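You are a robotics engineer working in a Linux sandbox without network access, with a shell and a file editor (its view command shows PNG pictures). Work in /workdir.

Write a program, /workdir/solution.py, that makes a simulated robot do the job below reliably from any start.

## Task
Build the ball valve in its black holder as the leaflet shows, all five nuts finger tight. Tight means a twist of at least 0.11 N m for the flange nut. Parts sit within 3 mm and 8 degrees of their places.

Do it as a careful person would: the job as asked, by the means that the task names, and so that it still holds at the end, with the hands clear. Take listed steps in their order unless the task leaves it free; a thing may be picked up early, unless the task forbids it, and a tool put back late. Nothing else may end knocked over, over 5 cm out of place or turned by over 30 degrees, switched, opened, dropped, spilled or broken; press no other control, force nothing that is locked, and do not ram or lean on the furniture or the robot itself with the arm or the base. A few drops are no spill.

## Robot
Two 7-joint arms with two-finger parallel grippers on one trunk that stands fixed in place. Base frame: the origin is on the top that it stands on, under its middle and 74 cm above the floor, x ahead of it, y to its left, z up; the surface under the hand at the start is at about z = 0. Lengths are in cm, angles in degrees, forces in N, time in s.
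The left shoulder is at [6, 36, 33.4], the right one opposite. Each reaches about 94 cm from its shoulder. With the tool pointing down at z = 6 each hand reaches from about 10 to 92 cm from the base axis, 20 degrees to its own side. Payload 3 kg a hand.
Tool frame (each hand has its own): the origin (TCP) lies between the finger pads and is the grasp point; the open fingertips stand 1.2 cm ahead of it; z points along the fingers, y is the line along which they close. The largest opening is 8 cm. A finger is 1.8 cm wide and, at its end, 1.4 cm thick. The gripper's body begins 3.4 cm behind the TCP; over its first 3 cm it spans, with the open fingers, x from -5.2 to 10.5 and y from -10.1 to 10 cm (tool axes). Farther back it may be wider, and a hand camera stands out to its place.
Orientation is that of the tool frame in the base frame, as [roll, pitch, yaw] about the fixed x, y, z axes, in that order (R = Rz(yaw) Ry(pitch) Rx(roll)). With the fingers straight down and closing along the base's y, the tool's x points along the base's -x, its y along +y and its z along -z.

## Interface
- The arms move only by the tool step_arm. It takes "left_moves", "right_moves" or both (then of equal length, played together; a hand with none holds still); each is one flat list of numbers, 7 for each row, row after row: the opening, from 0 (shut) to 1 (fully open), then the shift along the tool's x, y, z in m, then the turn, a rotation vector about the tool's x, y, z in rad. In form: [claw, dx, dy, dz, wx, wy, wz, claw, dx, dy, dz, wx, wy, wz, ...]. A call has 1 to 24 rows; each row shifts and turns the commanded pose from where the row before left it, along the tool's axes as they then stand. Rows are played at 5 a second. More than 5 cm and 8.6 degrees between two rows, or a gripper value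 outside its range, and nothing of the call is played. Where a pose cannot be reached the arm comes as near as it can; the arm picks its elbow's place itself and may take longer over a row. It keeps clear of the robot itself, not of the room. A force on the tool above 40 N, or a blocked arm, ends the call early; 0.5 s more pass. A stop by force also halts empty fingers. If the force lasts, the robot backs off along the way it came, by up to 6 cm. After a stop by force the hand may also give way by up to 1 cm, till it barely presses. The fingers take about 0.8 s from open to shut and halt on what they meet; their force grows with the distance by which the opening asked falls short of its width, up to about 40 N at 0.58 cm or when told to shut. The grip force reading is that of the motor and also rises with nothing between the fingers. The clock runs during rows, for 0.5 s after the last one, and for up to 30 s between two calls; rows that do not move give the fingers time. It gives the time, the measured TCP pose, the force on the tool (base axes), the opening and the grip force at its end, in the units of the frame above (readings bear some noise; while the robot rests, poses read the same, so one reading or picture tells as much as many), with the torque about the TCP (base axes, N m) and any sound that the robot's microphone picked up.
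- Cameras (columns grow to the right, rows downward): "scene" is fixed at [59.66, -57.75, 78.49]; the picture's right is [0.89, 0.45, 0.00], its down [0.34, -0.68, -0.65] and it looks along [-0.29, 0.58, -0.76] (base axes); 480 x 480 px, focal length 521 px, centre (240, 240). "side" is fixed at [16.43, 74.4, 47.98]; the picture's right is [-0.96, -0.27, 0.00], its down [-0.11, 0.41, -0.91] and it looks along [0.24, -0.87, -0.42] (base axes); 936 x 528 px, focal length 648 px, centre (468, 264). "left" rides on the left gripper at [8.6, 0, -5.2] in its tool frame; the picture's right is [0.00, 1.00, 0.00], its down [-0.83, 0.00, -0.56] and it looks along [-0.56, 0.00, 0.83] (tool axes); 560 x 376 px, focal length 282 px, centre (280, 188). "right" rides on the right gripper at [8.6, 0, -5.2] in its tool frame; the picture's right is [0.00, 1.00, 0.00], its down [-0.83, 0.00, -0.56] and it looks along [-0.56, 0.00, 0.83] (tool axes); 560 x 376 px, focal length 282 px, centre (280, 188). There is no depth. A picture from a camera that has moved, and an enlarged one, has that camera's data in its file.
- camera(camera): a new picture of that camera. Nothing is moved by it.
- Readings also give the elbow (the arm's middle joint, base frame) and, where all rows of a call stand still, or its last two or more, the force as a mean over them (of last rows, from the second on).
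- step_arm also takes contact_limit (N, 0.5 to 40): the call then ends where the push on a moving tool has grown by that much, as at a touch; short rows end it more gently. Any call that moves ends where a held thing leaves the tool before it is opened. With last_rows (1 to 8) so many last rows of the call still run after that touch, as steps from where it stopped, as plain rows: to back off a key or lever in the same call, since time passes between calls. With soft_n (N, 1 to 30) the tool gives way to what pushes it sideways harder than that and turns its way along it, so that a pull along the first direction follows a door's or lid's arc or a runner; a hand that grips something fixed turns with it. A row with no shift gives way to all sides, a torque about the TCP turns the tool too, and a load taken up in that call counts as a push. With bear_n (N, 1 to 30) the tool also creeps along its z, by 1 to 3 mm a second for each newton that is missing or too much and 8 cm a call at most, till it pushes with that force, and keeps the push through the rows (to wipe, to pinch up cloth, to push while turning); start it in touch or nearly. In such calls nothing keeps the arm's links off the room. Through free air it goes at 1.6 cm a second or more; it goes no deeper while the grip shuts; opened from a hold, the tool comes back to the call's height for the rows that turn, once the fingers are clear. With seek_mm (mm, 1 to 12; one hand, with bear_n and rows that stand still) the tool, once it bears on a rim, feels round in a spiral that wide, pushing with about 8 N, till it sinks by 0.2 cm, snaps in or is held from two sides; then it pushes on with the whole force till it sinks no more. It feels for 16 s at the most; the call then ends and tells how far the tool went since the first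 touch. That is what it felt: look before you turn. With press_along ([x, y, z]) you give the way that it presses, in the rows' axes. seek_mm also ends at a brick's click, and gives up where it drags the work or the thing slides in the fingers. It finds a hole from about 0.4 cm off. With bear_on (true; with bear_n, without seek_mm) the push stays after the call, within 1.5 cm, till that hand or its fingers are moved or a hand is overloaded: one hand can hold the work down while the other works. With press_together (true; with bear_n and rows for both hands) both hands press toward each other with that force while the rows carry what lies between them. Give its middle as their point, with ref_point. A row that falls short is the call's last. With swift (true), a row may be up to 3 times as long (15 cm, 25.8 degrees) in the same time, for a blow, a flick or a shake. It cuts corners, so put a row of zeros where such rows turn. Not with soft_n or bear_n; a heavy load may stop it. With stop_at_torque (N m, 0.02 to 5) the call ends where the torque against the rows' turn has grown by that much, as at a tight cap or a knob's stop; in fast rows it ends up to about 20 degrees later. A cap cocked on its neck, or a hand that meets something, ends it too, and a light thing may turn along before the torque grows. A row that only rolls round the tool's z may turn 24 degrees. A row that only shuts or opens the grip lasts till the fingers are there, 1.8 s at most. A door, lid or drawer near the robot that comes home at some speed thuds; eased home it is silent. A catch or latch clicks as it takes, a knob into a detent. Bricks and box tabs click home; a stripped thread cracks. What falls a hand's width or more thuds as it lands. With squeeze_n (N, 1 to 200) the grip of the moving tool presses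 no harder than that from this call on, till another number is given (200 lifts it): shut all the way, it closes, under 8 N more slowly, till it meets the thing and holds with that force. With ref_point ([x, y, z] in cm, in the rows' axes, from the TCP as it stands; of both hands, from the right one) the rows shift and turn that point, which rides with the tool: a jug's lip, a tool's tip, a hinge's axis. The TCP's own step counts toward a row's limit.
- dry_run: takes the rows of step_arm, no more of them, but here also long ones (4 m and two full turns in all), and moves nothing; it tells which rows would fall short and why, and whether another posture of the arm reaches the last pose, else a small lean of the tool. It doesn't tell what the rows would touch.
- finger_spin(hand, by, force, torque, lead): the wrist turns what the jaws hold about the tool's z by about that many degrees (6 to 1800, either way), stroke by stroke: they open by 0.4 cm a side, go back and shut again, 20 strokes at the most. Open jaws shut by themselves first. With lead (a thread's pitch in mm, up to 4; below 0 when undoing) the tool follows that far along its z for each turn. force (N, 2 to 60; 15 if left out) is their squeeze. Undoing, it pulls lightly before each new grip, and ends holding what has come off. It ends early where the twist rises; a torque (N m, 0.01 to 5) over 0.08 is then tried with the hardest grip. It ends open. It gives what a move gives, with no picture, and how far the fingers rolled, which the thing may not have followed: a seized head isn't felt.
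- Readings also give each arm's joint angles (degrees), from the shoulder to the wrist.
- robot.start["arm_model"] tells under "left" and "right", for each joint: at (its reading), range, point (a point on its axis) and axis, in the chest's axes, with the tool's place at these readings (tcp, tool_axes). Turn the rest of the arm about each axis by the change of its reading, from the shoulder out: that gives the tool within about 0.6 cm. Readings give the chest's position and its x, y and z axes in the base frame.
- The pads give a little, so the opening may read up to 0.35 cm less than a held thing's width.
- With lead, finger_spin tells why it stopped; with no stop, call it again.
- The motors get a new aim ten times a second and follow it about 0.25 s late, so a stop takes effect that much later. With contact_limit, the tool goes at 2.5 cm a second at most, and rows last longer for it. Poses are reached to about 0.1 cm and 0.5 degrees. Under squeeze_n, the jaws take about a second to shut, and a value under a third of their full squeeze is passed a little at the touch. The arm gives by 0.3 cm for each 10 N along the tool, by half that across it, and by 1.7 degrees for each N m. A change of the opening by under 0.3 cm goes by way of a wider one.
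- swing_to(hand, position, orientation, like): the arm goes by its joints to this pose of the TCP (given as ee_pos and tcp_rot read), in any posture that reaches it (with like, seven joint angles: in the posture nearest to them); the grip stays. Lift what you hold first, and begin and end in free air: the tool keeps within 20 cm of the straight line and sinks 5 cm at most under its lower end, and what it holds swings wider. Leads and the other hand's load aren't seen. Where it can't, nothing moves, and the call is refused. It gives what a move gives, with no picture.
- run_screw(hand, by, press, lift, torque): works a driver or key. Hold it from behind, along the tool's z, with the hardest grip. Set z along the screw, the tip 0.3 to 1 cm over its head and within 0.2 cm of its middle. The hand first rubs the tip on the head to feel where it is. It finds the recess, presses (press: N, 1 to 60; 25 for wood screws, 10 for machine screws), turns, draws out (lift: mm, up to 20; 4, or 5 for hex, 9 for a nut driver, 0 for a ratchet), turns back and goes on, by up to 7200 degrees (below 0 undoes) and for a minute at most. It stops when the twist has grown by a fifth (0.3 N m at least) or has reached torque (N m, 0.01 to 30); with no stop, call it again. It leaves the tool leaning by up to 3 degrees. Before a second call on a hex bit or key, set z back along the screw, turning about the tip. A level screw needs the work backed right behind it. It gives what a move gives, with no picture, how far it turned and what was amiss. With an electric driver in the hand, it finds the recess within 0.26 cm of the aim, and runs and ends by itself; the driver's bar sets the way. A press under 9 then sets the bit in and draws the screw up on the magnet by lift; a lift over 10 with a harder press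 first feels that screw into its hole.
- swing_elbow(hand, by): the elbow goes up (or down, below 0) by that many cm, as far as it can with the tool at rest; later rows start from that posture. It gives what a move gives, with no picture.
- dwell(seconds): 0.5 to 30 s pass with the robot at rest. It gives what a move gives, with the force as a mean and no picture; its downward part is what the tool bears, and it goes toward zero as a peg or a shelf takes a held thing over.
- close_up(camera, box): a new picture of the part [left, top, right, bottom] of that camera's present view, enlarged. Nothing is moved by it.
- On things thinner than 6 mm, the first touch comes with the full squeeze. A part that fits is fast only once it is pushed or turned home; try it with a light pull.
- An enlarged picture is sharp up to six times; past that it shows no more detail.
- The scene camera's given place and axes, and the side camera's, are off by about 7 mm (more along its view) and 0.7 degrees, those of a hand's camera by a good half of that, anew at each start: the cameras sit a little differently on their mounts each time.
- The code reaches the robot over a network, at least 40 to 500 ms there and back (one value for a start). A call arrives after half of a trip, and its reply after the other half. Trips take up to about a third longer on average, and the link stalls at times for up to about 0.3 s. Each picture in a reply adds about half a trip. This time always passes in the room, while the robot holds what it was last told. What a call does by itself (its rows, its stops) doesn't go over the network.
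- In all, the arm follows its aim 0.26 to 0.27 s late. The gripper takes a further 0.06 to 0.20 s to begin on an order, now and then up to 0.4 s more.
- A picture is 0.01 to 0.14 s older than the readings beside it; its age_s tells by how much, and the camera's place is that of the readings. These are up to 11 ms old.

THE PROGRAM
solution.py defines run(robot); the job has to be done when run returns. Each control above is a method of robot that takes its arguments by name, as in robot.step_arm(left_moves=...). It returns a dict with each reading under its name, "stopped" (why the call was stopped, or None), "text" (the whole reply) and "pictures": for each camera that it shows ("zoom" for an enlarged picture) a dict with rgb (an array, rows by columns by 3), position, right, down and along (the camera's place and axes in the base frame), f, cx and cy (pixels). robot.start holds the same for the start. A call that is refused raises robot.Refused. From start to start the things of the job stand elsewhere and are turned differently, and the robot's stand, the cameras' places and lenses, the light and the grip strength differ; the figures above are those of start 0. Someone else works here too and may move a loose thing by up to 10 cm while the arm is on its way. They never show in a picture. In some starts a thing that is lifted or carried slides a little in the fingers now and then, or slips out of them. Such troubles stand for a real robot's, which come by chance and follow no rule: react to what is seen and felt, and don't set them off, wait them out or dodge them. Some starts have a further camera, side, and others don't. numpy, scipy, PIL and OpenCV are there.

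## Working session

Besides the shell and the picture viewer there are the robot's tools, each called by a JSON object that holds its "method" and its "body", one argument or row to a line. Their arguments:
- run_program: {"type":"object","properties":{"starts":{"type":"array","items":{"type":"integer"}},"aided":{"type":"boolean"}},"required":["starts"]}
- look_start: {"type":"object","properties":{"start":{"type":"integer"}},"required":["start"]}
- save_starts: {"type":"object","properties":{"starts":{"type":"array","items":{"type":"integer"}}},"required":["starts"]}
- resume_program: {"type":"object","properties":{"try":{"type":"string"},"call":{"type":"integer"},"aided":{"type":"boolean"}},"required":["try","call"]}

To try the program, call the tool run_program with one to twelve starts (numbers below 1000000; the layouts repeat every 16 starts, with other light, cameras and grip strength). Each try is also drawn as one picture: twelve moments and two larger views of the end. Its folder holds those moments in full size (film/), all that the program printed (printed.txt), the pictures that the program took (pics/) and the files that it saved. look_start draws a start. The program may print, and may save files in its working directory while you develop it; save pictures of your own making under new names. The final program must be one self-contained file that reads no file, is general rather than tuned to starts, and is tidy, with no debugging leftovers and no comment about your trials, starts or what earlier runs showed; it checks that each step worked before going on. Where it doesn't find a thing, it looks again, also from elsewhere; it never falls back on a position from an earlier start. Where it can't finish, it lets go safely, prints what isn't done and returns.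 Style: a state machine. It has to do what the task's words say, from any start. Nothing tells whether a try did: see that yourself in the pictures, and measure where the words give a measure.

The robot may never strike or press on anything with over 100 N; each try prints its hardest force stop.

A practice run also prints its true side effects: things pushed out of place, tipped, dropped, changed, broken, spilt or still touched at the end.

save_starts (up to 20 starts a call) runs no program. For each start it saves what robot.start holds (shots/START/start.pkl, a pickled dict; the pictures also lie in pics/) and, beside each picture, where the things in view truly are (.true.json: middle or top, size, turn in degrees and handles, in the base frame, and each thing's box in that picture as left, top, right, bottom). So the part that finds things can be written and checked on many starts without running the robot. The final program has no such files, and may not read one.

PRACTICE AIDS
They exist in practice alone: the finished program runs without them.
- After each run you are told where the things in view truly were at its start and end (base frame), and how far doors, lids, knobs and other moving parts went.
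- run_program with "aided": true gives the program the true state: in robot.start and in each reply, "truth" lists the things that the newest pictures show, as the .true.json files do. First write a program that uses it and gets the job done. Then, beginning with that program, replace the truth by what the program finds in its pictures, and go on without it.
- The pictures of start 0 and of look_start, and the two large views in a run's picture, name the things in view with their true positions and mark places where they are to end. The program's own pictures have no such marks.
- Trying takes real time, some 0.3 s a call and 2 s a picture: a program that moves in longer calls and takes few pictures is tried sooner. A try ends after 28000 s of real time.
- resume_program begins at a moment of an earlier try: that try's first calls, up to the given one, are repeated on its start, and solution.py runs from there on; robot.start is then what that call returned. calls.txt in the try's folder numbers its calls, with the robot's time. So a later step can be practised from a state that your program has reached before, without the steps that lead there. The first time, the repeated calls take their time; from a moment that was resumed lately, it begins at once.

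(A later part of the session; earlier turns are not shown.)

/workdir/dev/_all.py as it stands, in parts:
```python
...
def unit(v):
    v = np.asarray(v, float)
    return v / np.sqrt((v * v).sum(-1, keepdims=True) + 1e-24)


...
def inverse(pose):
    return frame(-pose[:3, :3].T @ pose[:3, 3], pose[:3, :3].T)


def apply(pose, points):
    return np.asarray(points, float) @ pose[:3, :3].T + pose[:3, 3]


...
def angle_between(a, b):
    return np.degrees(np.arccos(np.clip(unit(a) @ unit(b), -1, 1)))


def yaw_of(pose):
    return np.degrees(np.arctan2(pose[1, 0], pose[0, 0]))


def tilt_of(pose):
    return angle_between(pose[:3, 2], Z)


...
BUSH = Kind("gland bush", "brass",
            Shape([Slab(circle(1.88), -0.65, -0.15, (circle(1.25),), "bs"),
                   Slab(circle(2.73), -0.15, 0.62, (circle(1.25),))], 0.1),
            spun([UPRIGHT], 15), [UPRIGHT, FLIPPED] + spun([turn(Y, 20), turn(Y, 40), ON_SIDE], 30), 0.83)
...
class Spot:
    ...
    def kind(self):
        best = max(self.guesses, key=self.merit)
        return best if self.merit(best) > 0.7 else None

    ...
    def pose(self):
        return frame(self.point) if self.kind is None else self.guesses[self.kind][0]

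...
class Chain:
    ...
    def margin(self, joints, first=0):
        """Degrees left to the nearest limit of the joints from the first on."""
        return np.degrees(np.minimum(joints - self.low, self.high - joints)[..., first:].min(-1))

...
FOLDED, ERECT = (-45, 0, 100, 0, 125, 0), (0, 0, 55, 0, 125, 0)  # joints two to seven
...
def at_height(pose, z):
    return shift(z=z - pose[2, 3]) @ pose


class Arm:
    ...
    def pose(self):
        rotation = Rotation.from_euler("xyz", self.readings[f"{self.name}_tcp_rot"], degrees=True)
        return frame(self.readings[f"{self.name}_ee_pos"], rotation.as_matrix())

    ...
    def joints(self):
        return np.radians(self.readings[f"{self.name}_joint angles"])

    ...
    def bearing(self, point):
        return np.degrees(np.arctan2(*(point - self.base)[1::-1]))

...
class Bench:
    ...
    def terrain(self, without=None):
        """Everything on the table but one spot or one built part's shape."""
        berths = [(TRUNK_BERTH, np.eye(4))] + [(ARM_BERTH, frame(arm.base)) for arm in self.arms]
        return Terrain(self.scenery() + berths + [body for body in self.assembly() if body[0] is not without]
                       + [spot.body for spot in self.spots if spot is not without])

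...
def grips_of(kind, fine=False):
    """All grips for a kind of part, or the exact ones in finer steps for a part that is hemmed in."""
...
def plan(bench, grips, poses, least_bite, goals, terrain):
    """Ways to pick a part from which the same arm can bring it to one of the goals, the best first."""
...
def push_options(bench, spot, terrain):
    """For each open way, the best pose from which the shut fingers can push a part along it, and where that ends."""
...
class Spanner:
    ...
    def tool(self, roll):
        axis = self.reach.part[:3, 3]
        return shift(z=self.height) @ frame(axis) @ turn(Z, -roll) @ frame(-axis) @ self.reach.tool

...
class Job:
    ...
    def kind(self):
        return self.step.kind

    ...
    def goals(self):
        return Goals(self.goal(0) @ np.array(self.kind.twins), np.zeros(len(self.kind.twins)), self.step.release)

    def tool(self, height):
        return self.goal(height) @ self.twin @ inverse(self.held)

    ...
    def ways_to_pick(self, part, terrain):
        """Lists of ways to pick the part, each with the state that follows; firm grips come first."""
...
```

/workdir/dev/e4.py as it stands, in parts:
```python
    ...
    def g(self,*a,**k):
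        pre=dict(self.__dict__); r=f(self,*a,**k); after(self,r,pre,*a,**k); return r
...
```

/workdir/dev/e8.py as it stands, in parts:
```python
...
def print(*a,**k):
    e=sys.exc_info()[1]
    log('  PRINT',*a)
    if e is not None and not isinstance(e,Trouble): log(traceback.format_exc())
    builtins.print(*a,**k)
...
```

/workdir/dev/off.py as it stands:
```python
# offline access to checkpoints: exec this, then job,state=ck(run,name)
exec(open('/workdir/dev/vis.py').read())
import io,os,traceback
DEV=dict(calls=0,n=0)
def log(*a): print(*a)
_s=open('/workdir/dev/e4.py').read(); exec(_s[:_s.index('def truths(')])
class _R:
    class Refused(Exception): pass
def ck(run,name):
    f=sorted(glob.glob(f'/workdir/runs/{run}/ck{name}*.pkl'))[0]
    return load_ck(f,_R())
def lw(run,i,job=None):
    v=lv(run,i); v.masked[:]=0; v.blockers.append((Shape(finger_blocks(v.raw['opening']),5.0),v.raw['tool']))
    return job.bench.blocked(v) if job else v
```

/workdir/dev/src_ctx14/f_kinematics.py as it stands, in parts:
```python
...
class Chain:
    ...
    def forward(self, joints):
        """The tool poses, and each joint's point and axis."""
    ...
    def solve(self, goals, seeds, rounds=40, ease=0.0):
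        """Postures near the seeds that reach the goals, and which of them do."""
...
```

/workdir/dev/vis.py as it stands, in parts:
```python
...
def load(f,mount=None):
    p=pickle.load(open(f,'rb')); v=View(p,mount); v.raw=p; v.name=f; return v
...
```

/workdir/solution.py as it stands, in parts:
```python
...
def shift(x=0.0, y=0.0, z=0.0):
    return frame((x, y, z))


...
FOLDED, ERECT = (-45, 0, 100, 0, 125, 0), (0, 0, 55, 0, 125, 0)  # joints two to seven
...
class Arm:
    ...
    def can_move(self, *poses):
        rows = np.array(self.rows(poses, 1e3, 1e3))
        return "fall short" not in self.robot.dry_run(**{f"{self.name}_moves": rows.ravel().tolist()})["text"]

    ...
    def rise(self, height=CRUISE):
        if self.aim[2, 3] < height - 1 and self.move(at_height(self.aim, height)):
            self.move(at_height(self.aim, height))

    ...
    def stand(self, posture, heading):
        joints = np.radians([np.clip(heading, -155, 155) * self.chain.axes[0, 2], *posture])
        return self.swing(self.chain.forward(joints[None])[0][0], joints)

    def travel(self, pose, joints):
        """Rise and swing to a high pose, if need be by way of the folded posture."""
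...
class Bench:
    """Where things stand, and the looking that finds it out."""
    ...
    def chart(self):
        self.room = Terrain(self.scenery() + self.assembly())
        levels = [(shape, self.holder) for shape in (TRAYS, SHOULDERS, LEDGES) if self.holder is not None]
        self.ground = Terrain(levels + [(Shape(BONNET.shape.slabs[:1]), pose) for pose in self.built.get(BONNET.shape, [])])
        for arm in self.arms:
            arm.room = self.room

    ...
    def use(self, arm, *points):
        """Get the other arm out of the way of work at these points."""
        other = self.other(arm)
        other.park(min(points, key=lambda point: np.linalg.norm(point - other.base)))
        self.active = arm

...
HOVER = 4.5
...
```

```bash
cd /workdir; export OMP_NUM_THREADS=1; cat > dev/t_b1.py <<'E'
exec(open('/workdir/dev/off.py').read())
for name in ('0738_pick','0750_pick'):
    j,_=ck('033_start124',name); b=j.bench
    print(name, j.kind.name, 'pose',j.spot.pose[:3,3].round(2),'tilt',tilt_of(j.spot.pose), 'axis',j.spot.pose[:3,2].round(2),'holder-frame',apply(inverse(b.holder),j.spot.point).round(1))
    print('leaflet',b.leaflet[:3,3].round(1),yaw_of(b.leaflet),'holder',b.holder[:3,3].round(1),yaw_of(b.holder), [a.base for a in b.arms])
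    T=b.terrain(j.spot)
    for n,(P,onward) in enumerate(j.ways_to_pick(j.spot.pose,T)):
        print(n,onward.__name__,[(p.arm.name[0],round(p.cost,1),int(angle_between(p.tool[:3,2],-Z)),p.tool[:3,3].round(1).tolist(),np.round(p.joints).tolist(),int(p.arm.chain.margin(p.joints))) for p in P])
    O=push_options(b,j.spot,T)
    print('push',len(O),[(o.arm.name[0],round(o.cost,1),o.part[:3,3].round(0).tolist()) for o in O])
E
time python3 dev/t_b1.py
```

```text
0738_pick gland bush pose [ 30.09 -33.02   1.09] tilt 44.1881816547607 axis [ 0.   -0.7   0.72] holder-frame [39.1 -5.8  1.1]
leaflet [54.1  4.2  0. ] -90.65197674295995 holder [35.9  6.   0. ] -90.0246650484521 [array([ 6., 36.,  0.]), array([  6., -36.,   0.])]
0 carry []
1 put_down []
2 carry [('l', np.float64(3.7), 20, [30.0, -33.8, 2.0], [1.0, 1.0, 0.0, 1.0, -0.0, 1.0, -3.0], 29), ('l', np.float64(3.8), 20, [30.0, -33.8, 2.0], [1.0, 1.0, -0.0, 1.0, -0.0, 1.0, 0.0], 29)]
3 put_down [('l', np.float64(3.7), 20, [30.0, -33.8, 2.0], [1.0, 1.0, 0.0, 1.0, -0.0, 1.0, -3.0], 29), ('l', np.float64(3.7), 20, [30.0, -33.8, 2.0], [1.0, 1.0, -0.0, 1.0, -0.0, 1.0, 0.0], 29)]
4 carry [('l', np.float64(3.7), 10, [30.0, -33.7, 2.1], [1.0, 1.0, 0.0, 1.0, -0.0, 1.0, -3.0], 33), ('l', np.float64(3.9), 10, [30.0, -33.7, 2.1], [1.0, 1.0, -0.0, 1.0, -0.0, 1.0, 0.0], 39)]
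5 put_down [('l', np.float64(3.7), 10, [30.0, -33.7, 2.1], [1.0, 1.0, 0.0, 1.0, -0.0, 1.0, -3.0], 33), ('l', np.float64(3.9), 16, [30.1, -33.8, 2.0], [1.0, 1.0, -0.0, 1.0, -0.0, 1.0, 0.0], 30)]
push 0 []
0750_pick gland bush pose [ 30.09 -33.01   1.15] tilt 44.477405408352176 axis [ 0.01 -0.7   0.71] holder-frame [39.1 -5.8  1.1]
leaflet [54.1  4.2  0. ] -90.65197674295995 holder [35.9  6.   0. ] -90.0246650484521 [array([ 6., 36.,  0.]), array([  6., -36.,   0.])]
0 carry []
1 put_down []
2 carry [('l', np.float64(3.2), 14, [30.0, -33.7, 2.2], [1.0, 1.0, -0.0, 1.0, -0.0, 1.0, 0.0], 36), ('l', np.float64(3.3), 14, [30.0, -33.7, 2.2], [1.0, 1.0, 0.0, 1.0, -0.0, 1.0, -3.0], 36)]
3 put_down [('l', np.float64(2.8), 14, [30.0, -33.7, 2.2], [1.0, 1.0, -0.0, 1.0, -0.0, 1.0, 0.0], 36), ('l', np.float64(3.1), 14, [30.0, -33.7, 2.2], [1.0, 1.0, 0.0, 1.0, -0.0, 1.0, -3.0], 36)]
4 carry [('l', np.float64(3.6), 16, [30.1, -33.8, 2.1], [1.0, 1.0, -0.0, 1.0, -0.0, 1.0, 0.0], 29), ('l', np.float64(3.6), 16, [30.1, -33.8, 2.1], [1.0, 1.0, 0.0, 1.0, -0.0, 1.0, -3.0], 29)]
5 put_down [('l', np.float64(3.4), 10, [30.0, -33.7, 2.2], [1.0, 1.0, -0.0, 1.0, -0.0, 1.0, 0.0], 39), ('l', np.float64(3.6), 10, [30.0, -33.7, 2.2], [1.0, 1.0, 0.0, 1.0, -0.0, 1.0, -3.0], 33)]
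push 0 []
real	0m57.431s
user	0m52.052s
sys	0m5.109s
```

```bash
cd /workdir; sed -n 734,768p runs/033_start124/calls.txt | cut -c1-200; ls runs/033_start124 | grep -v '^ck'; ls runs/036_start252; wc runs/033_start124/printed.txt; cat runs/033_start124/printed.txt | cut -c1-200 | head; cat dev/e4.py | head -120
```

```text
734 1507.2 s step_arm
735 1509.5 s swing_to
736 1509.7 s close_up
737 1511.9 s swing_to
738 1512.3 s close_up
739 1520.8 s swing_to
740 1526.8 s swing_to
741 1529.0 s swing_to
742 1530.2 s swing_to
743 1533.5 s swing_to
744 1534.8 s swing_to
745 1535.9 s swing_to
746 1551.2 s swing_to
747 1551.4 s close_up
748 1554.0 s swing_to
749 1555.9 s swing_to
750 1556.1 s close_up
751 1563.7 s swing_to
752 1564.7 s swing_to
753 1570.0 s swing_to
754 1570.2 s dry_run
755 1572.4 s step_arm
756 1572.6 s close_up
757 1573.8 s step_arm
758 1575.6 s step_arm
759 1576.9 s step_arm
760 1578.4 s step_arm
761 1580.0 s step_arm
762 1580.9 s step_arm
763 1581.1 s close_up
764 1581.8 s dry_run
765 1587.3 s step_arm
766 1588.2 s step_arm
767 1589.2 s step_arm
768 1589.4 s close_up
calls.txt
film
film.png
log.txt
pics
printed.txt
solution.py
v001.pkl
v002.pkl
v003.pkl
v004.pkl
v005.pkl
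v006.pkl
v007.pkl
v008.pkl
v009.pkl
v010.pkl
v011.pkl
v012.pkl
v013.pkl
v014.pkl
v015.pkl
v016.pkl
v017.pkl
v018.pkl
v019.pkl
v020.pkl
v021.pkl
v022.pkl
v023.pkl
v024.pkl
v025.pkl
v026.pkl
v027.pkl
v028.pkl
v029.pkl
v030.pkl
v031.pkl
v032.pkl
v033.pkl
v034.pkl
v035.pkl
v036.pkl
v037.pkl
v038.pkl
v039.pkl
v040.pkl
v041.pkl
v042.pkl
v043.pkl
v044.pkl
v045.pkl
v046.pkl
v047.pkl
v048.pkl
v049.pkl
v050.pkl
v051.pkl
v052.pkl
v053.pkl
v054.pkl
v055.pkl
v056.pkl
v057.pkl
v058.pkl
v059.pkl
v060.pkl
v061.pkl
v062.pkl
v063.pkl
v064.pkl
v065.pkl
v066.pkl
v067.pkl
v068.pkl
v069.pkl
v070.pkl
v071.pkl
v072.pkl
v073.pkl
v074.pkl
v075.pkl
v076.pkl
v077.pkl
v078.pkl
v079.pkl
v080.pkl
v081.pkl
v082.pkl
v083.pkl
v084.pkl
v085.pkl
v086.pkl
v087.pkl
v088.pkl
v089.pkl
v090.pkl
v091.pkl
v092.pkl
v093.pkl
v094.pkl
v095.pkl
v096.pkl
v097.pkl
v098.pkl
v099.pkl
v100.pkl
v101.pkl
v102.pkl
v103.pkl
v104.pkl
v105.pkl
v106.pkl
v107.pkl
v108.pkl
v109.pkl
v110.pkl
v111.pkl
v112.pkl
v113.pkl
v114.pkl
v115.pkl
v116.pkl
v117.pkl
v118.pkl
v119.pkl
v120.pkl
v121.pkl
v122.pkl
v123.pkl
v124.pkl
v125.pkl
v126.pkl
v127.pkl
v128.pkl
v129.pkl
v130.pkl
v131.pkl
v132.pkl
v133.pkl
v134.pkl
v135.pkl
v136.pkl
v137.pkl
v138.pkl
v139.pkl
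v140.pkl
v141.pkl
v142.pkl
v143.pkl
v144.pkl
v145.pkl
v146.pkl
v147.pkl
v148.pkl
v149.pkl
v150.pkl
v151.pkl
v152.pkl
v153.pkl
v154.pkl
v155.pkl
v156.pkl
v157.pkl
v158.pkl
v159.pkl
v160.pkl
v161.pkl
v162.pkl
v163.pkl
v164.pkl
v165.pkl
v166.pkl
v167.pkl
v168.pkl
v169.pkl
v170.pkl
v171.pkl
v172.pkl
v173.pkl
v174.pkl
v175.pkl
v176.pkl
v177.pkl
v178.pkl
v179.pkl
v180.pkl
v181.pkl
v182.pkl
v183.pkl
v184.pkl
v185.pkl
v186.pkl
v187.pkl
v188.pkl
v189.pkl
v190.pkl
v191.pkl
v192.pkl
v193.pkl
v194.pkl
v195.pkl
v196.pkl
v197.pkl
v198.pkl
v199.pkl
v200.pkl
v201.pkl
v202.pkl
v203.pkl
v204.pkl
v205.pkl
v206.pkl
v207.pkl
v208.pkl
v209.pkl
v210.pkl
v211.pkl
v212.pkl
v213.pkl
v214.pkl
v215.pkl
v216.pkl
v217.pkl
v218.pkl
v219.pkl
v220.pkl
v221.pkl
v222.pkl
v223.pkl
v224.pkl
v225.pkl
v226.pkl
v227.pkl
v228.pkl
v229.pkl
v230.pkl
v231.pkl
v232.pkl
v233.pkl
v234.pkl
v235.pkl
v236.pkl
calls.txt
film
film.png
pics
printed.txt
solution.py
 4 20 98 runs/033_start124/printed.txt
nut: it slipped out
gland bush: it cannot be reached
The valve is built.
left: 0 sim 1971 cpu 220
# ---- job hooks
import io, os
NAMES={'valve seat':'seat','valve ball':'ball','bonnet gasket':'gasket','valve bonnet':'bonnet','flange nut':'nut','valve lever':'lever'}
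def idmap(robot):
    D={'robot':robot}
    for i,K in enumerate(KINDS):
        D['k%d'%i]=K; D['s%d'%i]=K.shape
    for i,S in enumerate(STEPS): D['step%d'%i]=S
    for n in 'HOLDER HOLDER_MARKS LEDGES RACKS SHOULDERS PEGS TRAYS LEAFLET_STAND'.split(): D[n]=globals()[n]
    return D
def save_ck(job,state,robot):
    R={id(v):k for k,v in idmap(robot).items()}
    class P(pickle.Pickler):
        def persistent_id(s,o):
            if id(o) in R: return R[id(o)]
            if isinstance(o,Terrain): return 'none'
            if isinstance(o,type) and o.__name__ in globals() and globals()[o.__name__] is o: return 'cls:'+o.__name__
        def reducer_override(s,o):
            if type(o).__name__ in globals() and globals()[type(o).__name__] is type(o) and hasattr(o,'__dict__'):
                d=dict(o.__dict__)
                if isinstance(o,View): d['_gradients']={}; d['_responses']={}
                return object.__new__,(type(o),),d
            return NotImplemented
    rd=job.bench.arms[0].readings; rd.pop('pictures',None)
    with open('ck%04d_%s.pkl'%(DEV['calls'],state),'wb') as f: P(f).dump((job,state,DEV['calls'],DEV['n']))
def load_ck(path,robot):
    D=idmap(robot)
    class U(pickle.Unpickler):
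        def persistent_load(s,k): return None if k=='none' else globals()[k[4:]] if k.startswith('cls:') else D[k]
    job,state,DEV['calls'],DEV['n']=U(open(path,'rb')).load()
    job.bench.chart()
    return job,state
def hf(job,T):
    L=inverse(job.bench.holder)@T; return '%s yaw %.1f tilt %.1f'%(L[:3,3].round(2),yaw_of(L),tilt_of(L))
def truths(job,names=None,near=None,r=8):
    out=[]
    for t in DEV.get('now') or []:
        n=NAMES.get(t['name'],t['name']); c=np.array(t['centre'])
        if (names is None or n in names) and np.linalg.norm((c-near)[:2])<r and 'housing' not in n and 'leaflet' not in n:
            out.append('%s %s y%d t%d'%(n[:6],apply(inverse(job.bench.holder),c).round(1),wrap(t['yaw']-yaw_of(job.bench.holder)),t['tilt']))
    return '; '.join(out)
def wrap_method(cls,name,after):
    f=getattr(cls,name)
    def g(self,*a,**k):
        pre=dict(self.__dict__); r=f(self,*a,**k); after(self,r,pre,*a,**k); return r
    g.__name__=name; setattr(cls,name,g)
JOB=[None]
def _held(j,r,pre):
    d=inverse(pre['held'])@j.held; fo=j.kind.focus
    log('  held v%d'%DEV['n'],'same' if not r else 'MOVED %s rot %s'%((apply(j.held,fo)-apply(pre['held'],fo)).round(2),np.degrees(rotvec(j.held@inverse(pre['held']))).round(1)),apply(j.held,fo).round(2),'open %.2f |'%j.arm.opening,*[apply(inverse(j.arm.pose),t['centre']).round(1) for t in DEV.get('now') or [] if NAMES.get(t['name'],t['name'])==j.kind.name and np.linalg.norm(t['centre']-j.arm.pose[:3,3])<7])
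wrap_method(Job,'measure_held',_held)
wrap_method(Job,'measure_stem',lambda j,r,pre,V: BALL.shape in j.bench.built and log('  stem',[v.id for v in V],'top',apply(inverse(j.bench.holder)@j.ball,[0,0,9.15]).round(2),'yaw %.1f'%j.stem_yaw(),'|',truths(j,['ball'],j.ball[:3,3])))
wrap_method(Job,'seek_placed',lambda j,r,pre,V: log('  placed',[v.id for v in V],hf(j,r[0]),'h %.2f merit %.2f'%(j.height(r[0]),r[1]),'|',truths(j,[j.kind.name],r[0][:3,3],5 if j.kind is LEVER else 1.8)))
wrap_method(Spanner,'measure',lambda p,r,pre: log('  nut v%d'%DEV['n'],hf(JOB[0],p.nut),'h %.2f'%p.height,'|',truths(JOB[0],['nut'],p.nut[:3,3],1.5),truths(JOB[0],['ball','lever'],p.nut[:3,3],6) if p.nut[2,3]>11 else ''))
wrap_method(Spanner,'spin',lambda p,r,pre,*a,**k: log('  spin',a,r))
_tighten=Spanner.tighten
def tighten(p):
    DEV['tq']=[]; r=_tighten(p); log('  tighten',r,'need %.3f given %.0f'%(p.needed,p.given),*DEV.pop('tq')); return r
Spanner.tighten=tighten
_play=Arm.play
def play(a,rows,**o):
    y=yaw_of(a.pose); r=_play(a,rows,**o)
    if 'tq' in DEV and 'stop_at_torque' in o: DEV['tq'].append('rolled %.1f open %.2f G %.0f F %s'%(wrap(y-yaw_of(a.pose)),a.opening,a.readings[a.name+'_grasp_force'],a.readings[a.name+'_contact_force']))
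    return r
Arm.play=play
wrap_method(Job,'measure_lever',lambda j,r,pre: log('  lever v%d yaw %.1f'%(DEV['n'],r),hf(j,j.bench.built[LEVER.shape][0]),'|',truths(j,['ball','lever'],j.ball[:3,3],6)))
wrap_method(Job,'approach',lambda j,r,pre,O,*p: log('  approach',len(O),None if r is None else '#%d %s cost %.1f lean %.0f yaw %.0f lift %.2f w %.2f'%([o is r for o in O].index(True),r.arm.name,r.cost,angle_between(r.tool[:3,2],-Z),yaw_of(r.tool@DOWN),r.lift,r.grip.width)))
wrap_method(Job,'close_on',lambda j,r,pre,reach,part: log('  gripped %.2f'%j.arm.opening,'refit',(part[:3,3]-reach.part[:3,3]).round(2),'err',(inverse(shift(z=reach.lift)@part@inverse(reach.part)@reach.tool)@j.arm.pose)[:3,3].round(2),'F',j.arm.readings[j.arm.name+'_contact_force']))
_so=Arm.set_opening
def set_opening(a,o,**k):
    r=_so(a,o,**k)
    if o==0: log('  shut -> %.2f G %.0f'%(a.opening,a.readings[a.name+'_grasp_force']),a.readings[a.name+'_contact_force'])
    return r
Arm.set_opening=set_opening
def _isin(j,r,pre):
    P=j.arm.pose@j.held; h=j.height(P)
    log('  in' if r else '  NOT IN','h %.2f'%h,'off',(apply(P,j.kind.focus)-apply(j.goal(h),j.kind.focus))[:2].round(2),'F',j.arm.readings[j.arm.name+'_contact_force'],'T',j.arm.readings[j.arm.name+'_wrist_torque'])
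wrap_method(Job,'is_in',_isin)
wrap_method(Bench,'examine',lambda b,r,pre,spot,kind: log('  examine',kind.name,r,[v.id for v in spot.views],hf(JOB[0],spot.pose),{k.name[:6]:round(g[1],2) for k,g in spot.guesses.items()},'|',truths(JOB[0],None,spot.pose[:3,3],2.6 if kind is LEVER else 1.5)))
wrap_method(Bench,'survey',lambda b,r,pre,*a: log('  survey',len(a[0]),' '.join('%s%.2f(%.0f,%.0f)'%(s.kind.name[:4],s.merit(s.kind),*apply(inverse(b.holder),s.point)[:2]) for s in b.spots if s.kind)))
import builtins,sys,resource
def print(*a,**k):
    e=sys.exc_info()[1]
    log('  PRINT',*a)
    if e is not None and not isinstance(e,Trouble): log(traceback.format_exc())
    builtins.print(*a,**k)
cv2.setNumThreads(1)
MAXSET=7; MAXREAL=6000
def STOP(job,state): return job.setbacks>=MAXSET or time.time()-DEV['t0']>MAXREAL
def run(robot):
    spy=Spy(robot); state='orient'
    try:
        until=-1
        if robot.start.get('time',0)<1: job=Job(spy)
        else:
            rows=[l.split() for l in open('/workdir/dev/resume.txt') if l.strip()]
            path,steps=min(rows,key=lambda r: abs(load_ck(r[0],spy)[0].bench.arms[0].readings['time']-robot.start['time']))
            job,state=load_ck(path,spy); until=len(job.todo)-int(steps)
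            job.bench.arms[0].readings.update({k:v for k,v in robot.start.items() if k!='pictures'})
        JOB[0]=job; state=getattr(job,state)
        while state:
            log(state.__name__.upper(),job.kind.name if job.todo else '','cpu %.0f real %.0f rss %d'%(time.process_time(),time.time()-DEV['t0'],resource.getrusage(0).ru_maxrss/1024))
            if state.__name__ not in ('tick_off','recover'): save_ck(job,state.__name__,spy)
            if STOP and STOP(job,state) or len(job.todo)<=until: break
            state=job.advance(state)
        print('left:',len(job.todo),'sim %.0f cpu %.0f'%(DEV['time'],time.process_time()))
    except Exception: log(traceback.format_exc()); builtins.print('CRASH see log')
```

```bash
cd /workdir; grep -n -A28 "FIND gland bush" runs/033_start124/log.txt | cut -c1-330 | head -70
```

```text
342:[733 1506s] FIND gland bush cpu 175 real 1594 rss 286
343-[738 1512s]   examine gland bush True [183, 184] [39.06 -5.84  1.09] yaw -0.0 tilt 44.2 {'gland ': 0.97} | gland  [39.1 -5.7  1.1] y0 t44
344-[738 1512s] PICK gland bush cpu 178 real 1602 rss 286
345-[738 1512s]   approach 0 None
346-[738 1512s]   approach 0 None
347-[741 1529s] REFUSED swing_to left [ 30.  -33.8  27. ] it found no way there; nothing moved
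348-[743 1534s] REFUSED swing_to left [ 30.  -33.8  27. ] it found no way there; nothing moved
349-[743 1534s] REFUSED swing_to left [ 30.  -33.8  27. ] it found no way there; nothing moved
350-[745 1536s] REFUSED swing_to left [ 30.  -33.8  27. ] it found no way there; nothing moved
351-[745 1536s]   approach 2 None
352-[745 1536s]   approach 0 None
353-[745 1536s]   approach 0 None
354-[745 1536s]   approach 0 None
355-[745 1536s]   PRINT gland bush: it cannot be reached
356-[745 1536s] RECOVER gland bush cpu 193 real 1634 rss 448
357:[745 1536s] FIND gland bush cpu 193 real 1634 rss 448
358-[750 1556s]   examine gland bush True [185, 186] [39.05 -5.84  1.15] yaw 68.0 tilt 44.5 {'gland ': 1.03} | gland  [39.1 -5.7  1.1] y0 t44
359-[750 1556s] PICK gland bush cpu 195 real 1644 rss 448
360-[750 1556s]   approach 0 None
361-[750 1556s]   approach 0 None
362-[750 1556s] REFUSED swing_to left [ 30.  -33.7  33. ] it found no way there; nothing moved
363-[752 1565s] REFUSED swing_to left [ 30.  -33.7  33. ] it found no way there; nothing moved
364-[755 1572s]   approach 2 #1 left cost 3.3 lean 15 yaw 106 lift 0.21 w 2.73
365-[760 1578s]   shut -> 2.71 G 30 [-0.4, -0.8, 0.0]
366-[760 1578s]   gripped 2.71 refit [ 0.03 -0.01 -0.02] err [ 0.1   0.04 -0.05] F [-0.4, -0.8, 0.0]
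367-[763 1581s]   held v188 same [-0.63  0.    1.35] open 2.71 | [-0.5 -0.   1.3]
368-[763 1581s] CARRY gland bush cpu 198 real 1660 rss 448
369-[768 1589s]   held v189 same [-0.63  0.    1.35] open 2.71 | [-0.5  0.   1.3]
370-[768 1589s] INSERT gland bush cpu 198 real 1667 rss 448
371-[769 1589s]   stem [190] top [ 0.02 -0.01 13.15] yaw 0.4 | ball [0.  0.1 7.4] y0 t0
372-[773 1600s]    ! step_arm ['touch']
373-[773 1600s]   in h 0.23 off [-0.06 -0.  ] F [0.1, -0.5, -1.2] T [0.0, -0.04, 0.0]
374-[774 1602s] CHECK gland bush cpu 198 real 1681 rss 448
375-[778 1604s]   stem [191, 192] top [ 0.04  0.03 13.15] yaw 0.6 | ball [0.  0.1 7.4] y0 t0
376-[778 1604s]   placed [191, 192] [ 0.04  0.03 10.23] yaw 0.0 tilt 4.8 h 0.33 merit 0.91 | gland  [0.  0.1 9.9] y90 t0
377-[781 1609s]   stem [191, 192, 193] top [ 0.03  0.04 13.16] yaw 1.3 | ball [0.  0.1 7.4] y0 t0
378-[781 1609s]   placed [191, 192, 193] [0.08 0.01 9.86] yaw -0.0 tilt 1.0 h -0.04 merit 0.78 | gland  [0.  0.1 9.9] y90 t0
379-[781 1609s] TICK_OFF gland bush cpu 199 real 1687 rss 448
380-[781 1609s] SQUARE_UP lever cpu 199 real 1687 rss 448
381-[784 1614s]   approach 4 #0 left cost 0.1 lean 0 yaw 1 lift 0.00 w 0.81
382-[788 1620s]   shut -> 0.80 G 31 [0.1, -0.3, -0.3]
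383-[791 1623s] FIND lever cpu 199 real 1697 rss 448
384-[796 1629s]   examine lever True [194, 195] [25.85  1.19  1.85] yaw -2.1 tilt 3.9 {'lever': 1.23} | lever [23.5  1.4  1.7] y-1 t4
385-[796 1629s] PICK lever cpu 203 real 1705 rss 448
```

```bash
cd /workdir; export OMP_NUM_THREADS=1; cat dev/mk.sh; cat > dev/t_b2.py <<'E'
exec(open('/workdir/dev/off.py').read())
out={}
for name in ('0738_pick','0750_pick'):
    j,_=ck('033_start124',name); b=j.bench
    T=b.terrain(j.spot)
    poses=j.spot.pose@np.array(BUSH.twins)
    P=plan(b,[g for g in grips_of(BUSH,True) if g.exact],poses,0.6,j.goals(),T)
    a=b.arms[0]; ch=a.chain
    out[name]=[(p.raised,p.joints) for p in P]
    for p in P:
        for height in (33,27,21):
            high=at_height(p.raised,height)
            (post,),(ok,)=ch.solve(high[None],p.joints[None])
            f=np.radians([np.clip(a.bearing(high[:3,3]),-155,155)*ch.axes[0,2],*FOLDED])
            W=ch.forward(np.linspace(f,post,41))[0][:,:3,3]
            d=unit(W[-1]-W[0]); dev=np.linalg.norm(np.cross(W-W[0],d),axis=1).max()
            print(name,height,ok,'margin %.0f'%ch.margin(post),np.degrees(post).round(0),'dev %.1f'%dev,'from',W[0].round(0),'minz %.1f'%W[:,2].min(),'z-axis',high[:3,2].round(2))
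pickle.dump(out,open('dev/t_b2.pkl','wb'))
E
time python3 dev/t_b2.py; cat src/f_kinematics.py; grep -h REFUSED runs/03[0-3]*/log.txt | sed 's/^\[[^]]*\] //' | cut -c1-110 | sort | uniq -c | sort -rn | head -40
```

```text
cd /workdir; cat src/*.py dev/hooks.py $1 > solution.py
python3 dev/smoke.py | tail -${N:-4}
0738_pick 33 False margin 17 [  79.   61.  -11.   23.   -7.  108. -179.] dev 13.6 from [12. 18. 70.] minz 32.9 z-axis [ 0.21  0.28 -0.94]
0738_pick 27 True margin 35 [  75.   54.    1.   44.  -17.   95. -174.] dev 12.9 from [12. 18. 70.] minz 27.0 z-axis [ 0.21  0.28 -0.94]
0738_pick 21 True margin 38 [  75.   54.    1.   53.  -17.   87. -171.] dev 13.8 from [12. 18. 70.] minz 21.0 z-axis [ 0.21  0.28 -0.94]
0738_pick 33 False margin 17 [ 79.  61. -13.  23.  -6. 108.   1.] dev 13.6 from [12. 18. 70.] minz 32.9 z-axis [ 0.21  0.28 -0.94]
0738_pick 27 True margin 38 [ 77.  54.  -2.  44. -14.  95.   6.] dev 12.9 from [12. 18. 70.] minz 27.0 z-axis [ 0.21  0.28 -0.94]
0738_pick 21 True margin 45 [ 76.  54.  -2.  53. -14.  86.   8.] dev 13.7 from [12. 18. 70.] minz 21.0 z-axis [ 0.21  0.28 -0.94]
0750_pick 33 True margin 47 [ 75.  44.  -0.  53. -13.  89.   1.] dev 10.9 from [12. 18. 70.] minz 33.0 z-axis [ 0.2   0.16 -0.97]
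0750_pick 27 True margin 55 [ 75.  44.  -0.  62. -14.  81.   3.] dev 11.7 from [12. 18. 70.] minz 27.0 z-axis [ 0.2   0.16 -0.97]
0750_pick 21 True margin 53 [ 75.  46.  -0.  67. -14.  74.   5.] dev 12.9 from [12. 18. 70.] minz 21.0 z-axis [ 0.2   0.16 -0.97]
0750_pick 33 True margin 31 [  73.   44.    4.   53.  -16.   90. -178.] dev 10.9 from [12. 18. 70.] minz 33.0 z-axis [ 0.2   0.16 -0.97]
0750_pick 27 True margin 33 [  72.   44.    4.   62.  -17.   81. -176.] dev 11.7 from [12. 18. 70.] minz 27.0 z-axis [ 0.2   0.16 -0.97]
0750_pick 21 True margin 35 [  72.   46.    4.   67.  -17.   74. -174.] dev 12.9 from [12. 18. 70.] minz 21.0 z-axis [ 0.2   0.16 -0.97]
# ---------------------------------------------------------------- kinematics


class Chain:
    """One arm's joints; all methods work on many postures at once."""

    EASY = np.radians([0, 0, 0, 110, 0, 70, -45])
    PULL = np.array([0.2, 0.3, 1.0, 0.2, 0.5, 0.3, 0.1])

    def __init__(self, model, chest):
        self.zero = np.radians(model["at"])
        self.low, self.high = np.radians(model["range"]).T
        self.points = apply(chest, model["point"])
        self.axes = unit(model["axis"]) @ chest[:3, :3].T
        axes = Rotation.from_matrix(np.transpose(model["tool_axes"])).as_matrix()
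        self.tool = chest @ frame(model["tcp"], axes)
        self.cross = np.array([np.cross(np.eye(3), axis) for axis in self.axes])

    def forward(self, joints):
        """The tool poses, and each joint's point and axis."""
        delta = (joints - self.zero)[..., None, None]
        turns = np.eye(3) + np.sin(delta) * self.cross + (1 - np.cos(delta)) * (self.cross @ self.cross)
        moves = np.zeros(turns.shape[:2] + (4, 4))
        moves[..., :3, :3] = turns
        moves[..., :3, 3] = self.points - np.einsum("njab,jb->nja", turns, self.points)
        moves[..., 3, 3] = 1
        for k in range(1, 7):
            moves[:, k] = moves[:, k - 1] @ moves[:, k]
        points = np.einsum("njab,jb->nja", moves[..., :3, :3], self.points) + moves[..., :3, 3]
        return moves[:, 6] @ self.tool, points, np.einsum("njab,jb->nja", moves[..., :3, :3], self.axes)

    def solve(self, goals, seeds, rounds=40, ease=0.0):
        """Postures near the seeds that reach the goals, and which of them do."""
        joints = np.array(seeds, float)
        for k in range(rounds + 1):
            tools, points, axes = self.forward(joints)
            twist = Rotation.from_matrix(goals[:, :3, :3] @ tools[:, :3, :3].transpose(0, 2, 1)).as_rotvec()
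            error = np.c_[(goals[:, :3, 3] - tools[:, :3, 3]) / 30, twist]
            if k == rounds:
                return joints, np.abs(error).max(1) < 0.004
            jacobian = np.concatenate([np.cross(axes, tools[:, None, :3, 3] - points) / 30, axes], axis=2)
            mapping = jacobian @ np.linalg.inv(jacobian.transpose(0, 2, 1) @ jacobian + 0.002 * np.eye(6))
            crowding = np.maximum(self.low + 0.3 - joints, 0) - np.maximum(joints - self.high + 0.3, 0)
            wish = (ease * self.PULL * (self.EASY - joints) + 0.5 * crowding) * (k < rounds - 4)
            step = wish + np.einsum("nja,na->nj", mapping, error - np.einsum("nja,nj->na", jacobian, wish))
            step /= np.maximum(np.abs(step).max(1, keepdims=True) / 0.5, 1)
            joints = np.clip(joints + step, self.low, self.high)

    def margin(self, joints, first=0):
        """Degrees left to the nearest limit of the joints from the first on."""
        return np.degrees(np.minimum(joints - self.low, self.high - joints)[..., first:].min(-1))

    def seeds(self, goals, elbow=0.0):
        """Elbow-up first guesses that face the goals."""
        seeds = np.tile(self.EASY, (len(goals), 1))
        sight = goals[:, :3, 3] - 21 * goals[:, :3, 2] - self.points[0]
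        seeds[:, 0] = (np.arctan2(sight[:, 1], sight[:, 0]) - np.radians(elbow)) * self.axes[0, 2]
        seeds[:, 2] = np.radians(elbow) * self.axes[0, 2]
        tools, _, axes = self.forward(seeds)
        rolled = np.einsum("na,na->n", np.cross(tools[:, :3, 1], goals[:, :3, 1]), axes[:, 6])
        seeds[:, 6] += np.arctan2(rolled, np.einsum("na,na->n", tools[:, :3, 1], goals[:, :3, 1]))
        return np.clip(seeds, self.low, self.high)


     12 REFUSED swing_to left [ 27.  -40.2  27. ] it found no way there; nothing moved
      8 REFUSED swing_to left [  2.1 -14.9  33. ] it found no way there; nothing moved
      4 REFUSED swing_to right [13.7 22.5 33. ] it found no way there; nothing moved
      4 REFUSED swing_to left [ 30.  -33.8  27. ] it found no way there; nothing moved
      4 REFUSED swing_to left [ 28.5 -43.1  27. ] it found no way there; nothing moved
      4 REFUSED swing_to left [  6.4 -19.5  33. ] it found no way there; nothing moved
      4 REFUSED swing_to left [  2.  -14.9  33. ] it found no way there; nothing moved
      3 REFUSED swing_to left [-13.6 -13.7  33. ] it found no way there; nothing moved
      2 REFUSED swing_to right [23.7 37.5 37. ] it found no way there; nothing moved
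      2 REFUSED swing_to right [22.6 39.  33. ] it found no way there; nothing moved
      2 REFUSED swing_to right [22.5 27.6 33. ] it found no way there; nothing moved
      2 REFUSED swing_to right [22.2 33.8 37. ] it found no way there; nothing moved
      2 REFUSED swing_to right [20.7 23.3 33. ] it found no way there; nothing moved
      2 REFUSED swing_to right [18.  16.6 33. ] it found no way there; nothing moved
      2 REFUSED swing_to right [17.7 16.5 33. ] it found no way there; nothing moved
      2 REFUSED swing_to right [17.7 16.2 33. ] it found no way there; nothing moved
      2 REFUSED swing_to right [17.6 16.6 33. ] it found no way there; nothing moved
      2 REFUSED swing_to right [17.4 16.7 33. ] it found no way there; nothing moved
      2 REFUSED swing_to right [15.7 12.4 33. ] it found no way there; nothing moved
      2 REFUSED swing_to right [15.2 12.7 33. ] it found no way there; nothing moved
      2 REFUSED swing_to right [13.3 21.4 33. ] it found no way there; nothing moved
      2 REFUSED swing_to right [-39.7  21.9  33. ] it found no way there; nothing moved
      2 REFUSED swing_to right [-36.5  23.3  33. ] it found no way there; nothing moved
      2 REFUSED swing_to right [-3.6 16.  33. ] it found no way there; nothing moved
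      2 REFUSED swing_to right [-29.   19.3  33. ] it found no way there; nothing moved
      2 REFUSED swing_to right [-27.6  21.3  33. ] it found no way there; nothing moved
      2 REFUSED swing_to right [-26.9  29.2  33. ] it found no way there; nothing moved
      2 REFUSED swing_to right [-26.   18.8  33. ] it found no way there; nothing moved
      2 REFUSED swing_to right [-24.5  31.8  33. ] it found no way there; nothing moved
      2 REFUSED swing_to right [-22.7  21.3  33. ] it found no way there; nothing moved
      2 REFUSED swing_to right [-21.6   9.2  33. ] it found no way there; nothing moved
      2 REFUSED swing_to right [-21.3   8.3  33. ] it found no way there; nothing moved
      2 REFUSED swing_to right [-20.5   7.7  33. ] it found no way there; nothing moved
      2 REFUSED swing_to right [-20.2   5.   33. ] it found no way there; nothing moved
      2 REFUSED swing_to right [-19.9  -2.1  33. ] it found no way there; nothing moved
      2 REFUSED swing_to right [-17.6   2.2  37. ] it found no way there; nothing moved
      2 REFUSED swing_to right [-17.2  27.3  33. ] it found no way there; nothing moved
      2 REFUSED swing_to right [-16.2  43.8  33. ] it found no way there; nothing moved
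      2 REFUSED swing_to right [-16.2  34.9  33. ] it found no way there; nothing moved
      2 REFUSED swing_to right [-15.2  13.6  33. ] it found no way there; nothing moved
real	0m6.387s
user	0m6.070s
sys	0m0.251s
```

```bash
cd /workdir; export OMP_NUM_THREADS=1; cat > dev/t_b3.py <<'E'
exec(open('/workdir/dev/off.py').read())
j,_=ck('033_start124','0738_pick'); b=j.bench
d=pickle.load(open('dev/t_b2.pkl','rb')); d['holder']=b.holder; d['leaflet']=b.leaflet
pickle.dump(d,open('dev/t_b3.pkl','wb'))
print(b.arms[1].parked, np.degrees(b.arms[1].joints).round(), np.degrees(b.arms[0].chain.low).round(),np.degrees(b.arms[0].chain.high).round())
E
python3 dev/t_b3.py
cat > dev/e9.py <<'E'
import pickle
def run(robot):
    d=pickle.load(open('/workdir/dev/t_b3.pkl','rb'))
    b=Bench(robot,[]); b.holder,b.leaflet=d['holder'],d['leaflet']; b.chart()
    a,r=b.arms
    b.use(a,np.array([30,-33.8,2]))
    print('right',r.parked,np.degrees(r.joints).round(),r.pose[:3,3].round())
    def tryleap(pose,joints):
        angles = Rotation.from_matrix(pose[:3, :3]).as_euler("xyz", degrees=True)
        try: reply=robot.swing_to(hand='left',position=pose[:3,3].tolist(),orientation=angles.tolist(),like=np.degrees(joints).tolist())
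        except robot.Refused as e: return 'REF '+str(e)[:90]
        a.readings.update(reply); a.aim=pose
        return 'ok %s %s'%(reply['stopped'],np.degrees(a.joints-joints).round())
    def home(p): 
        ok=a.stand(FOLDED,a.bearing(a.aim[:3,3])) and a.stand(FOLDED,a.bearing(p[:3,3]))
        if not ok: print('home failed')
        return ok
    for name in ('0738_pick','0750_pick'):
        for k,(tool,jt) in enumerate(d[name]):
            print('==',name,k)
            for h in (27,21):
                high=at_height(tool,h); (post,),(ok,)=a.chain.solve(high[None],jt[None])
                home(high); res=tryleap(high,post); print(' direct',h,res)
                if res[:2]=='ok': print('  can sink',a.can_move(tool)); a.rise(27); continue
                if h==21: continue
                start=a.joints
                for f in (0.5,0.75,0.9,1.0):
                    via=start+(post-start)*f; P=a.chain.forward(via[None])[0][0] if f<1 else high
                    res=tryleap(P,via); print('   part',f,P[:3,3].round(),res)
                    if res[:2]!='ok':
                        rows=np.array(a.rows([high,tool],1e3,1e3))
                        print('    dry:',robot.dry_run(left_moves=rows.ravel().tolist())['text'][:300])
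E
cat src/*.py dev/e9.py > solution.py
```

```text
None [-19. -51.  -3. 162.  26.  85.  56.] [-164.  -99. -164.    6. -164.  -33. -209.] [164.  99. 164. 174. 164. 179. 119.]
```

{"method": "run_program", "body": {
  "starts": [124],
  "aided": true
}}

```text
start 124: the program ran to its end; ended at 77 s after 50 calls; force stops 0; side effects: none; picture: runs/037_start124/film.png
truly, at the start (base frame, cm): valve seat middle [29.5, 22.5, 2.7], turned -90.0 degrees; valve seat middle [29.5, 29.0, 2.7], turned -90.0 degrees; valve ball middle [39.7, 40.9, 6.6], turned -100.0 degrees; thrust washer middle [37.0, 22.5, 1.8], turned -90.0 degrees; bonnet gasket middle [40.6, 32.7, 1.8], turned -86.0 degrees; valve bonnet middle [23.5, -1.6, 1.6], turned 105.0 degrees; packing ring middle [46.5, -7.8, 1.2], turned 119.0 degrees; gland bush middle [30.2, -33.1, 1.1], turned -90.0 degrees; valve lever middle [37.3, -17.5, 1.7], turned -92.0 degrees; steel washer middle [41.2, 24.7, 0.9], turned -80.0 degrees; flange nut middle [26.1, 13.7, 0.6], turned 40.0 degrees; flange nut middle [47.8, 6.0, 0.6], turned -74.0 degrees; flange nut middle [33.7, -26.3, 1.4], turned -83.0 degrees; flange nut middle [24.8, -25.3, 1.4], turned -47.0 degrees; flange nut middle [52.2, -19.9, 0.6], turned -175.0 degrees; leaflet middle [63.9, 4.2, 13.3], turned -91.0 degrees
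truly, at the end (base frame, cm): valve seat middle [29.5, 22.5, 2.7], turned -90.0 degrees; valve seat middle [29.5, 29.0, 2.7], turned -90.0 degrees; valve ball middle [39.7, 40.9, 6.6], turned -100.0 degrees; thrust washer middle [37.0, 22.5, 1.8], turned -90.0 degrees; bonnet gasket middle [40.6, 32.7, 1.8], turned -86.0 degrees; valve bonnet middle [23.5, -1.6, 1.6], turned 105.0 degrees; packing ring middle [46.5, -7.8, 1.2], turned 119.0 degrees; gland bush middle [30.2, -33.1, 1.1], turned -90.0 degrees; valve lever middle [37.3, -17.5, 1.7], turned -92.0 degrees; steel washer middle [41.2, 24.7, 0.9], turned -80.0 degrees; flange nut middle [26.1, 13.7, 0.6], turned 40.0 degrees; flange nut middle [47.8, 6.0, 0.6], turned -74.0 degrees; flange nut middle [33.7, -26.3, 1.4], turned -83.0 degrees; flange nut middle [24.8, -25.3, 1.4], turned -47.0 degrees; flange nut middle [52.2, -19.9, 0.6], turned -175.0 degrees
right -150.0 [-144.   -0.   -6.   56.    0.  125.    0.] [-32. -58.  73.]
== 0738_pick 0
 direct 27 REF it found no way there; nothing moved
   part 0.5 [ 25. -13.  60.] ok None [-2.  0.  2. -0. -0.  0. -0.]
   part 0.75 [ 28. -26.  46.] ok None [-1.  0.  2. -0. -1.  0.  1.]
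   part 0.9 [ 30. -31.  35.] REF it found no way there; nothing moved
    dry: left hand would fall short: row 1 (row 1: the arm would meet the other arm; short by 1.1 cm and 3.0 degrees; another posture of the arm reaches the last pose)
   part 1.0 [ 30. -34.  27.] REF it found no way there; nothing moved
    dry: left hand would fall short: row 1 (row 1: the arm would meet the other arm; short by 1.1 cm and 3.0 degrees; another posture of the arm reaches the last pose)
 direct 21 REF it found no way there; nothing moved
== 0738_pick 1
 direct 27 REF it found no way there; nothing moved
   part 0.5 [ 25. -13.  60.] ok None [-3.  0.  3. -0. -0.  0.  0.]
   part 0.75 [ 29. -26.  46.] ok None [-3.  0.  5. -1. -2.  1.  1.]
   part 0.9 [ 30. -31.  35.] REF it found no way there; nothing moved
    dry: left hand would fall short: row 1 (row 1: the arm would meet the other arm; short by 1.1 cm and 0.0 degrees; another posture of the arm reaches the last pose)
   part 1.0 [ 30. -34.  27.] REF it found no way there; nothing moved
    dry: left hand would fall short: row 1 (row 1: the arm would meet the other arm; short by 1.1 cm and 0.0 degrees; another posture of the arm reaches the last pose)
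 direct 21 REF it found no way there; nothing moved
== 0750_pick 0
 direct 27 REF it found no way there; nothing moved
   part 0.5 [ 25. -13.  59.] ok None [ 1.  0. -1. -0. -0. -0. -0.]
   part 0.75 [ 28. -25.  45.] ok None [-1.  0.  1.  0. -0. -0.  0.]
   part 0.9 [ 30. -31.  35.] ok None [-1.  0.  2. -0. -1.  0.  0.]
   part 1.0 [ 30. -34.  27.] REF it found no way there; nothing moved
    dry: every row is in reach
 direct 21 ok None [-1. -0.  2.  0. -1.  0.  1.]
  can sink True
== 0750_pick 1
 direct 27 ok None [-3.  0.  4. -0. -3.  0.  1.]
  can sink True
 direct 21 ok None [ 0.  0. -0. -0.  0.  0.  0.]
  can sink True
```

```bash
cd /workdir; cat > dev/e9.py <<'E'
import pickle
def run(robot):
    d=pickle.load(open('/workdir/dev/t_b3.pkl','rb'))
    b=Bench(robot,[]); b.holder,b.leaflet=d['holder'],d['leaflet']; b.chart()
    a,r=b.arms
    b.use(a,np.array([30,-33.8,2]))
    def dry(*poses):
        t=robot.dry_run(left_moves=np.array(a.rows(poses,1e3,1e3)).ravel().tolist())['text']
        return t.replace('left hand would fall short: ','').replace('; another posture of the arm reaches the last pose','')[:130]
    for k,(tool,jt) in enumerate(d['0738_pick']):
        high=shift(x=8)@at_height(tool,21); high=shift(y=8)@high; (post,),(ok,)=a.chain.solve(high[None],jt[None])
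        print('==',k,'travel',ok,a.travel(high,post))
        for posture,heading in ((ERECT,-150),((20,0,55,0,125,0),-150),((35,0,45,0,125,0),-150),((20,0,55,0,125,0),-120),((20,0,55,0,125,0),-155),(ERECT,-150)):
            ok=r.stand(posture,heading)
            print(' right',posture[0],heading,ok,np.degrees(r.joints).round(),r.pose[:3,3].round())
            for h in (27,21,12,6.5,2):
                print('    h',h,dry(at_height(tool,h)))
        for off in (4,8):
            hi=shift(x=off)@at_height(tool,21)
            print(' offset x',off,dry(hi,shift(z=HOVER)@tool,tool))
E
cat src/*.py dev/e9.py > solution.py
```

```text
(no output)
```

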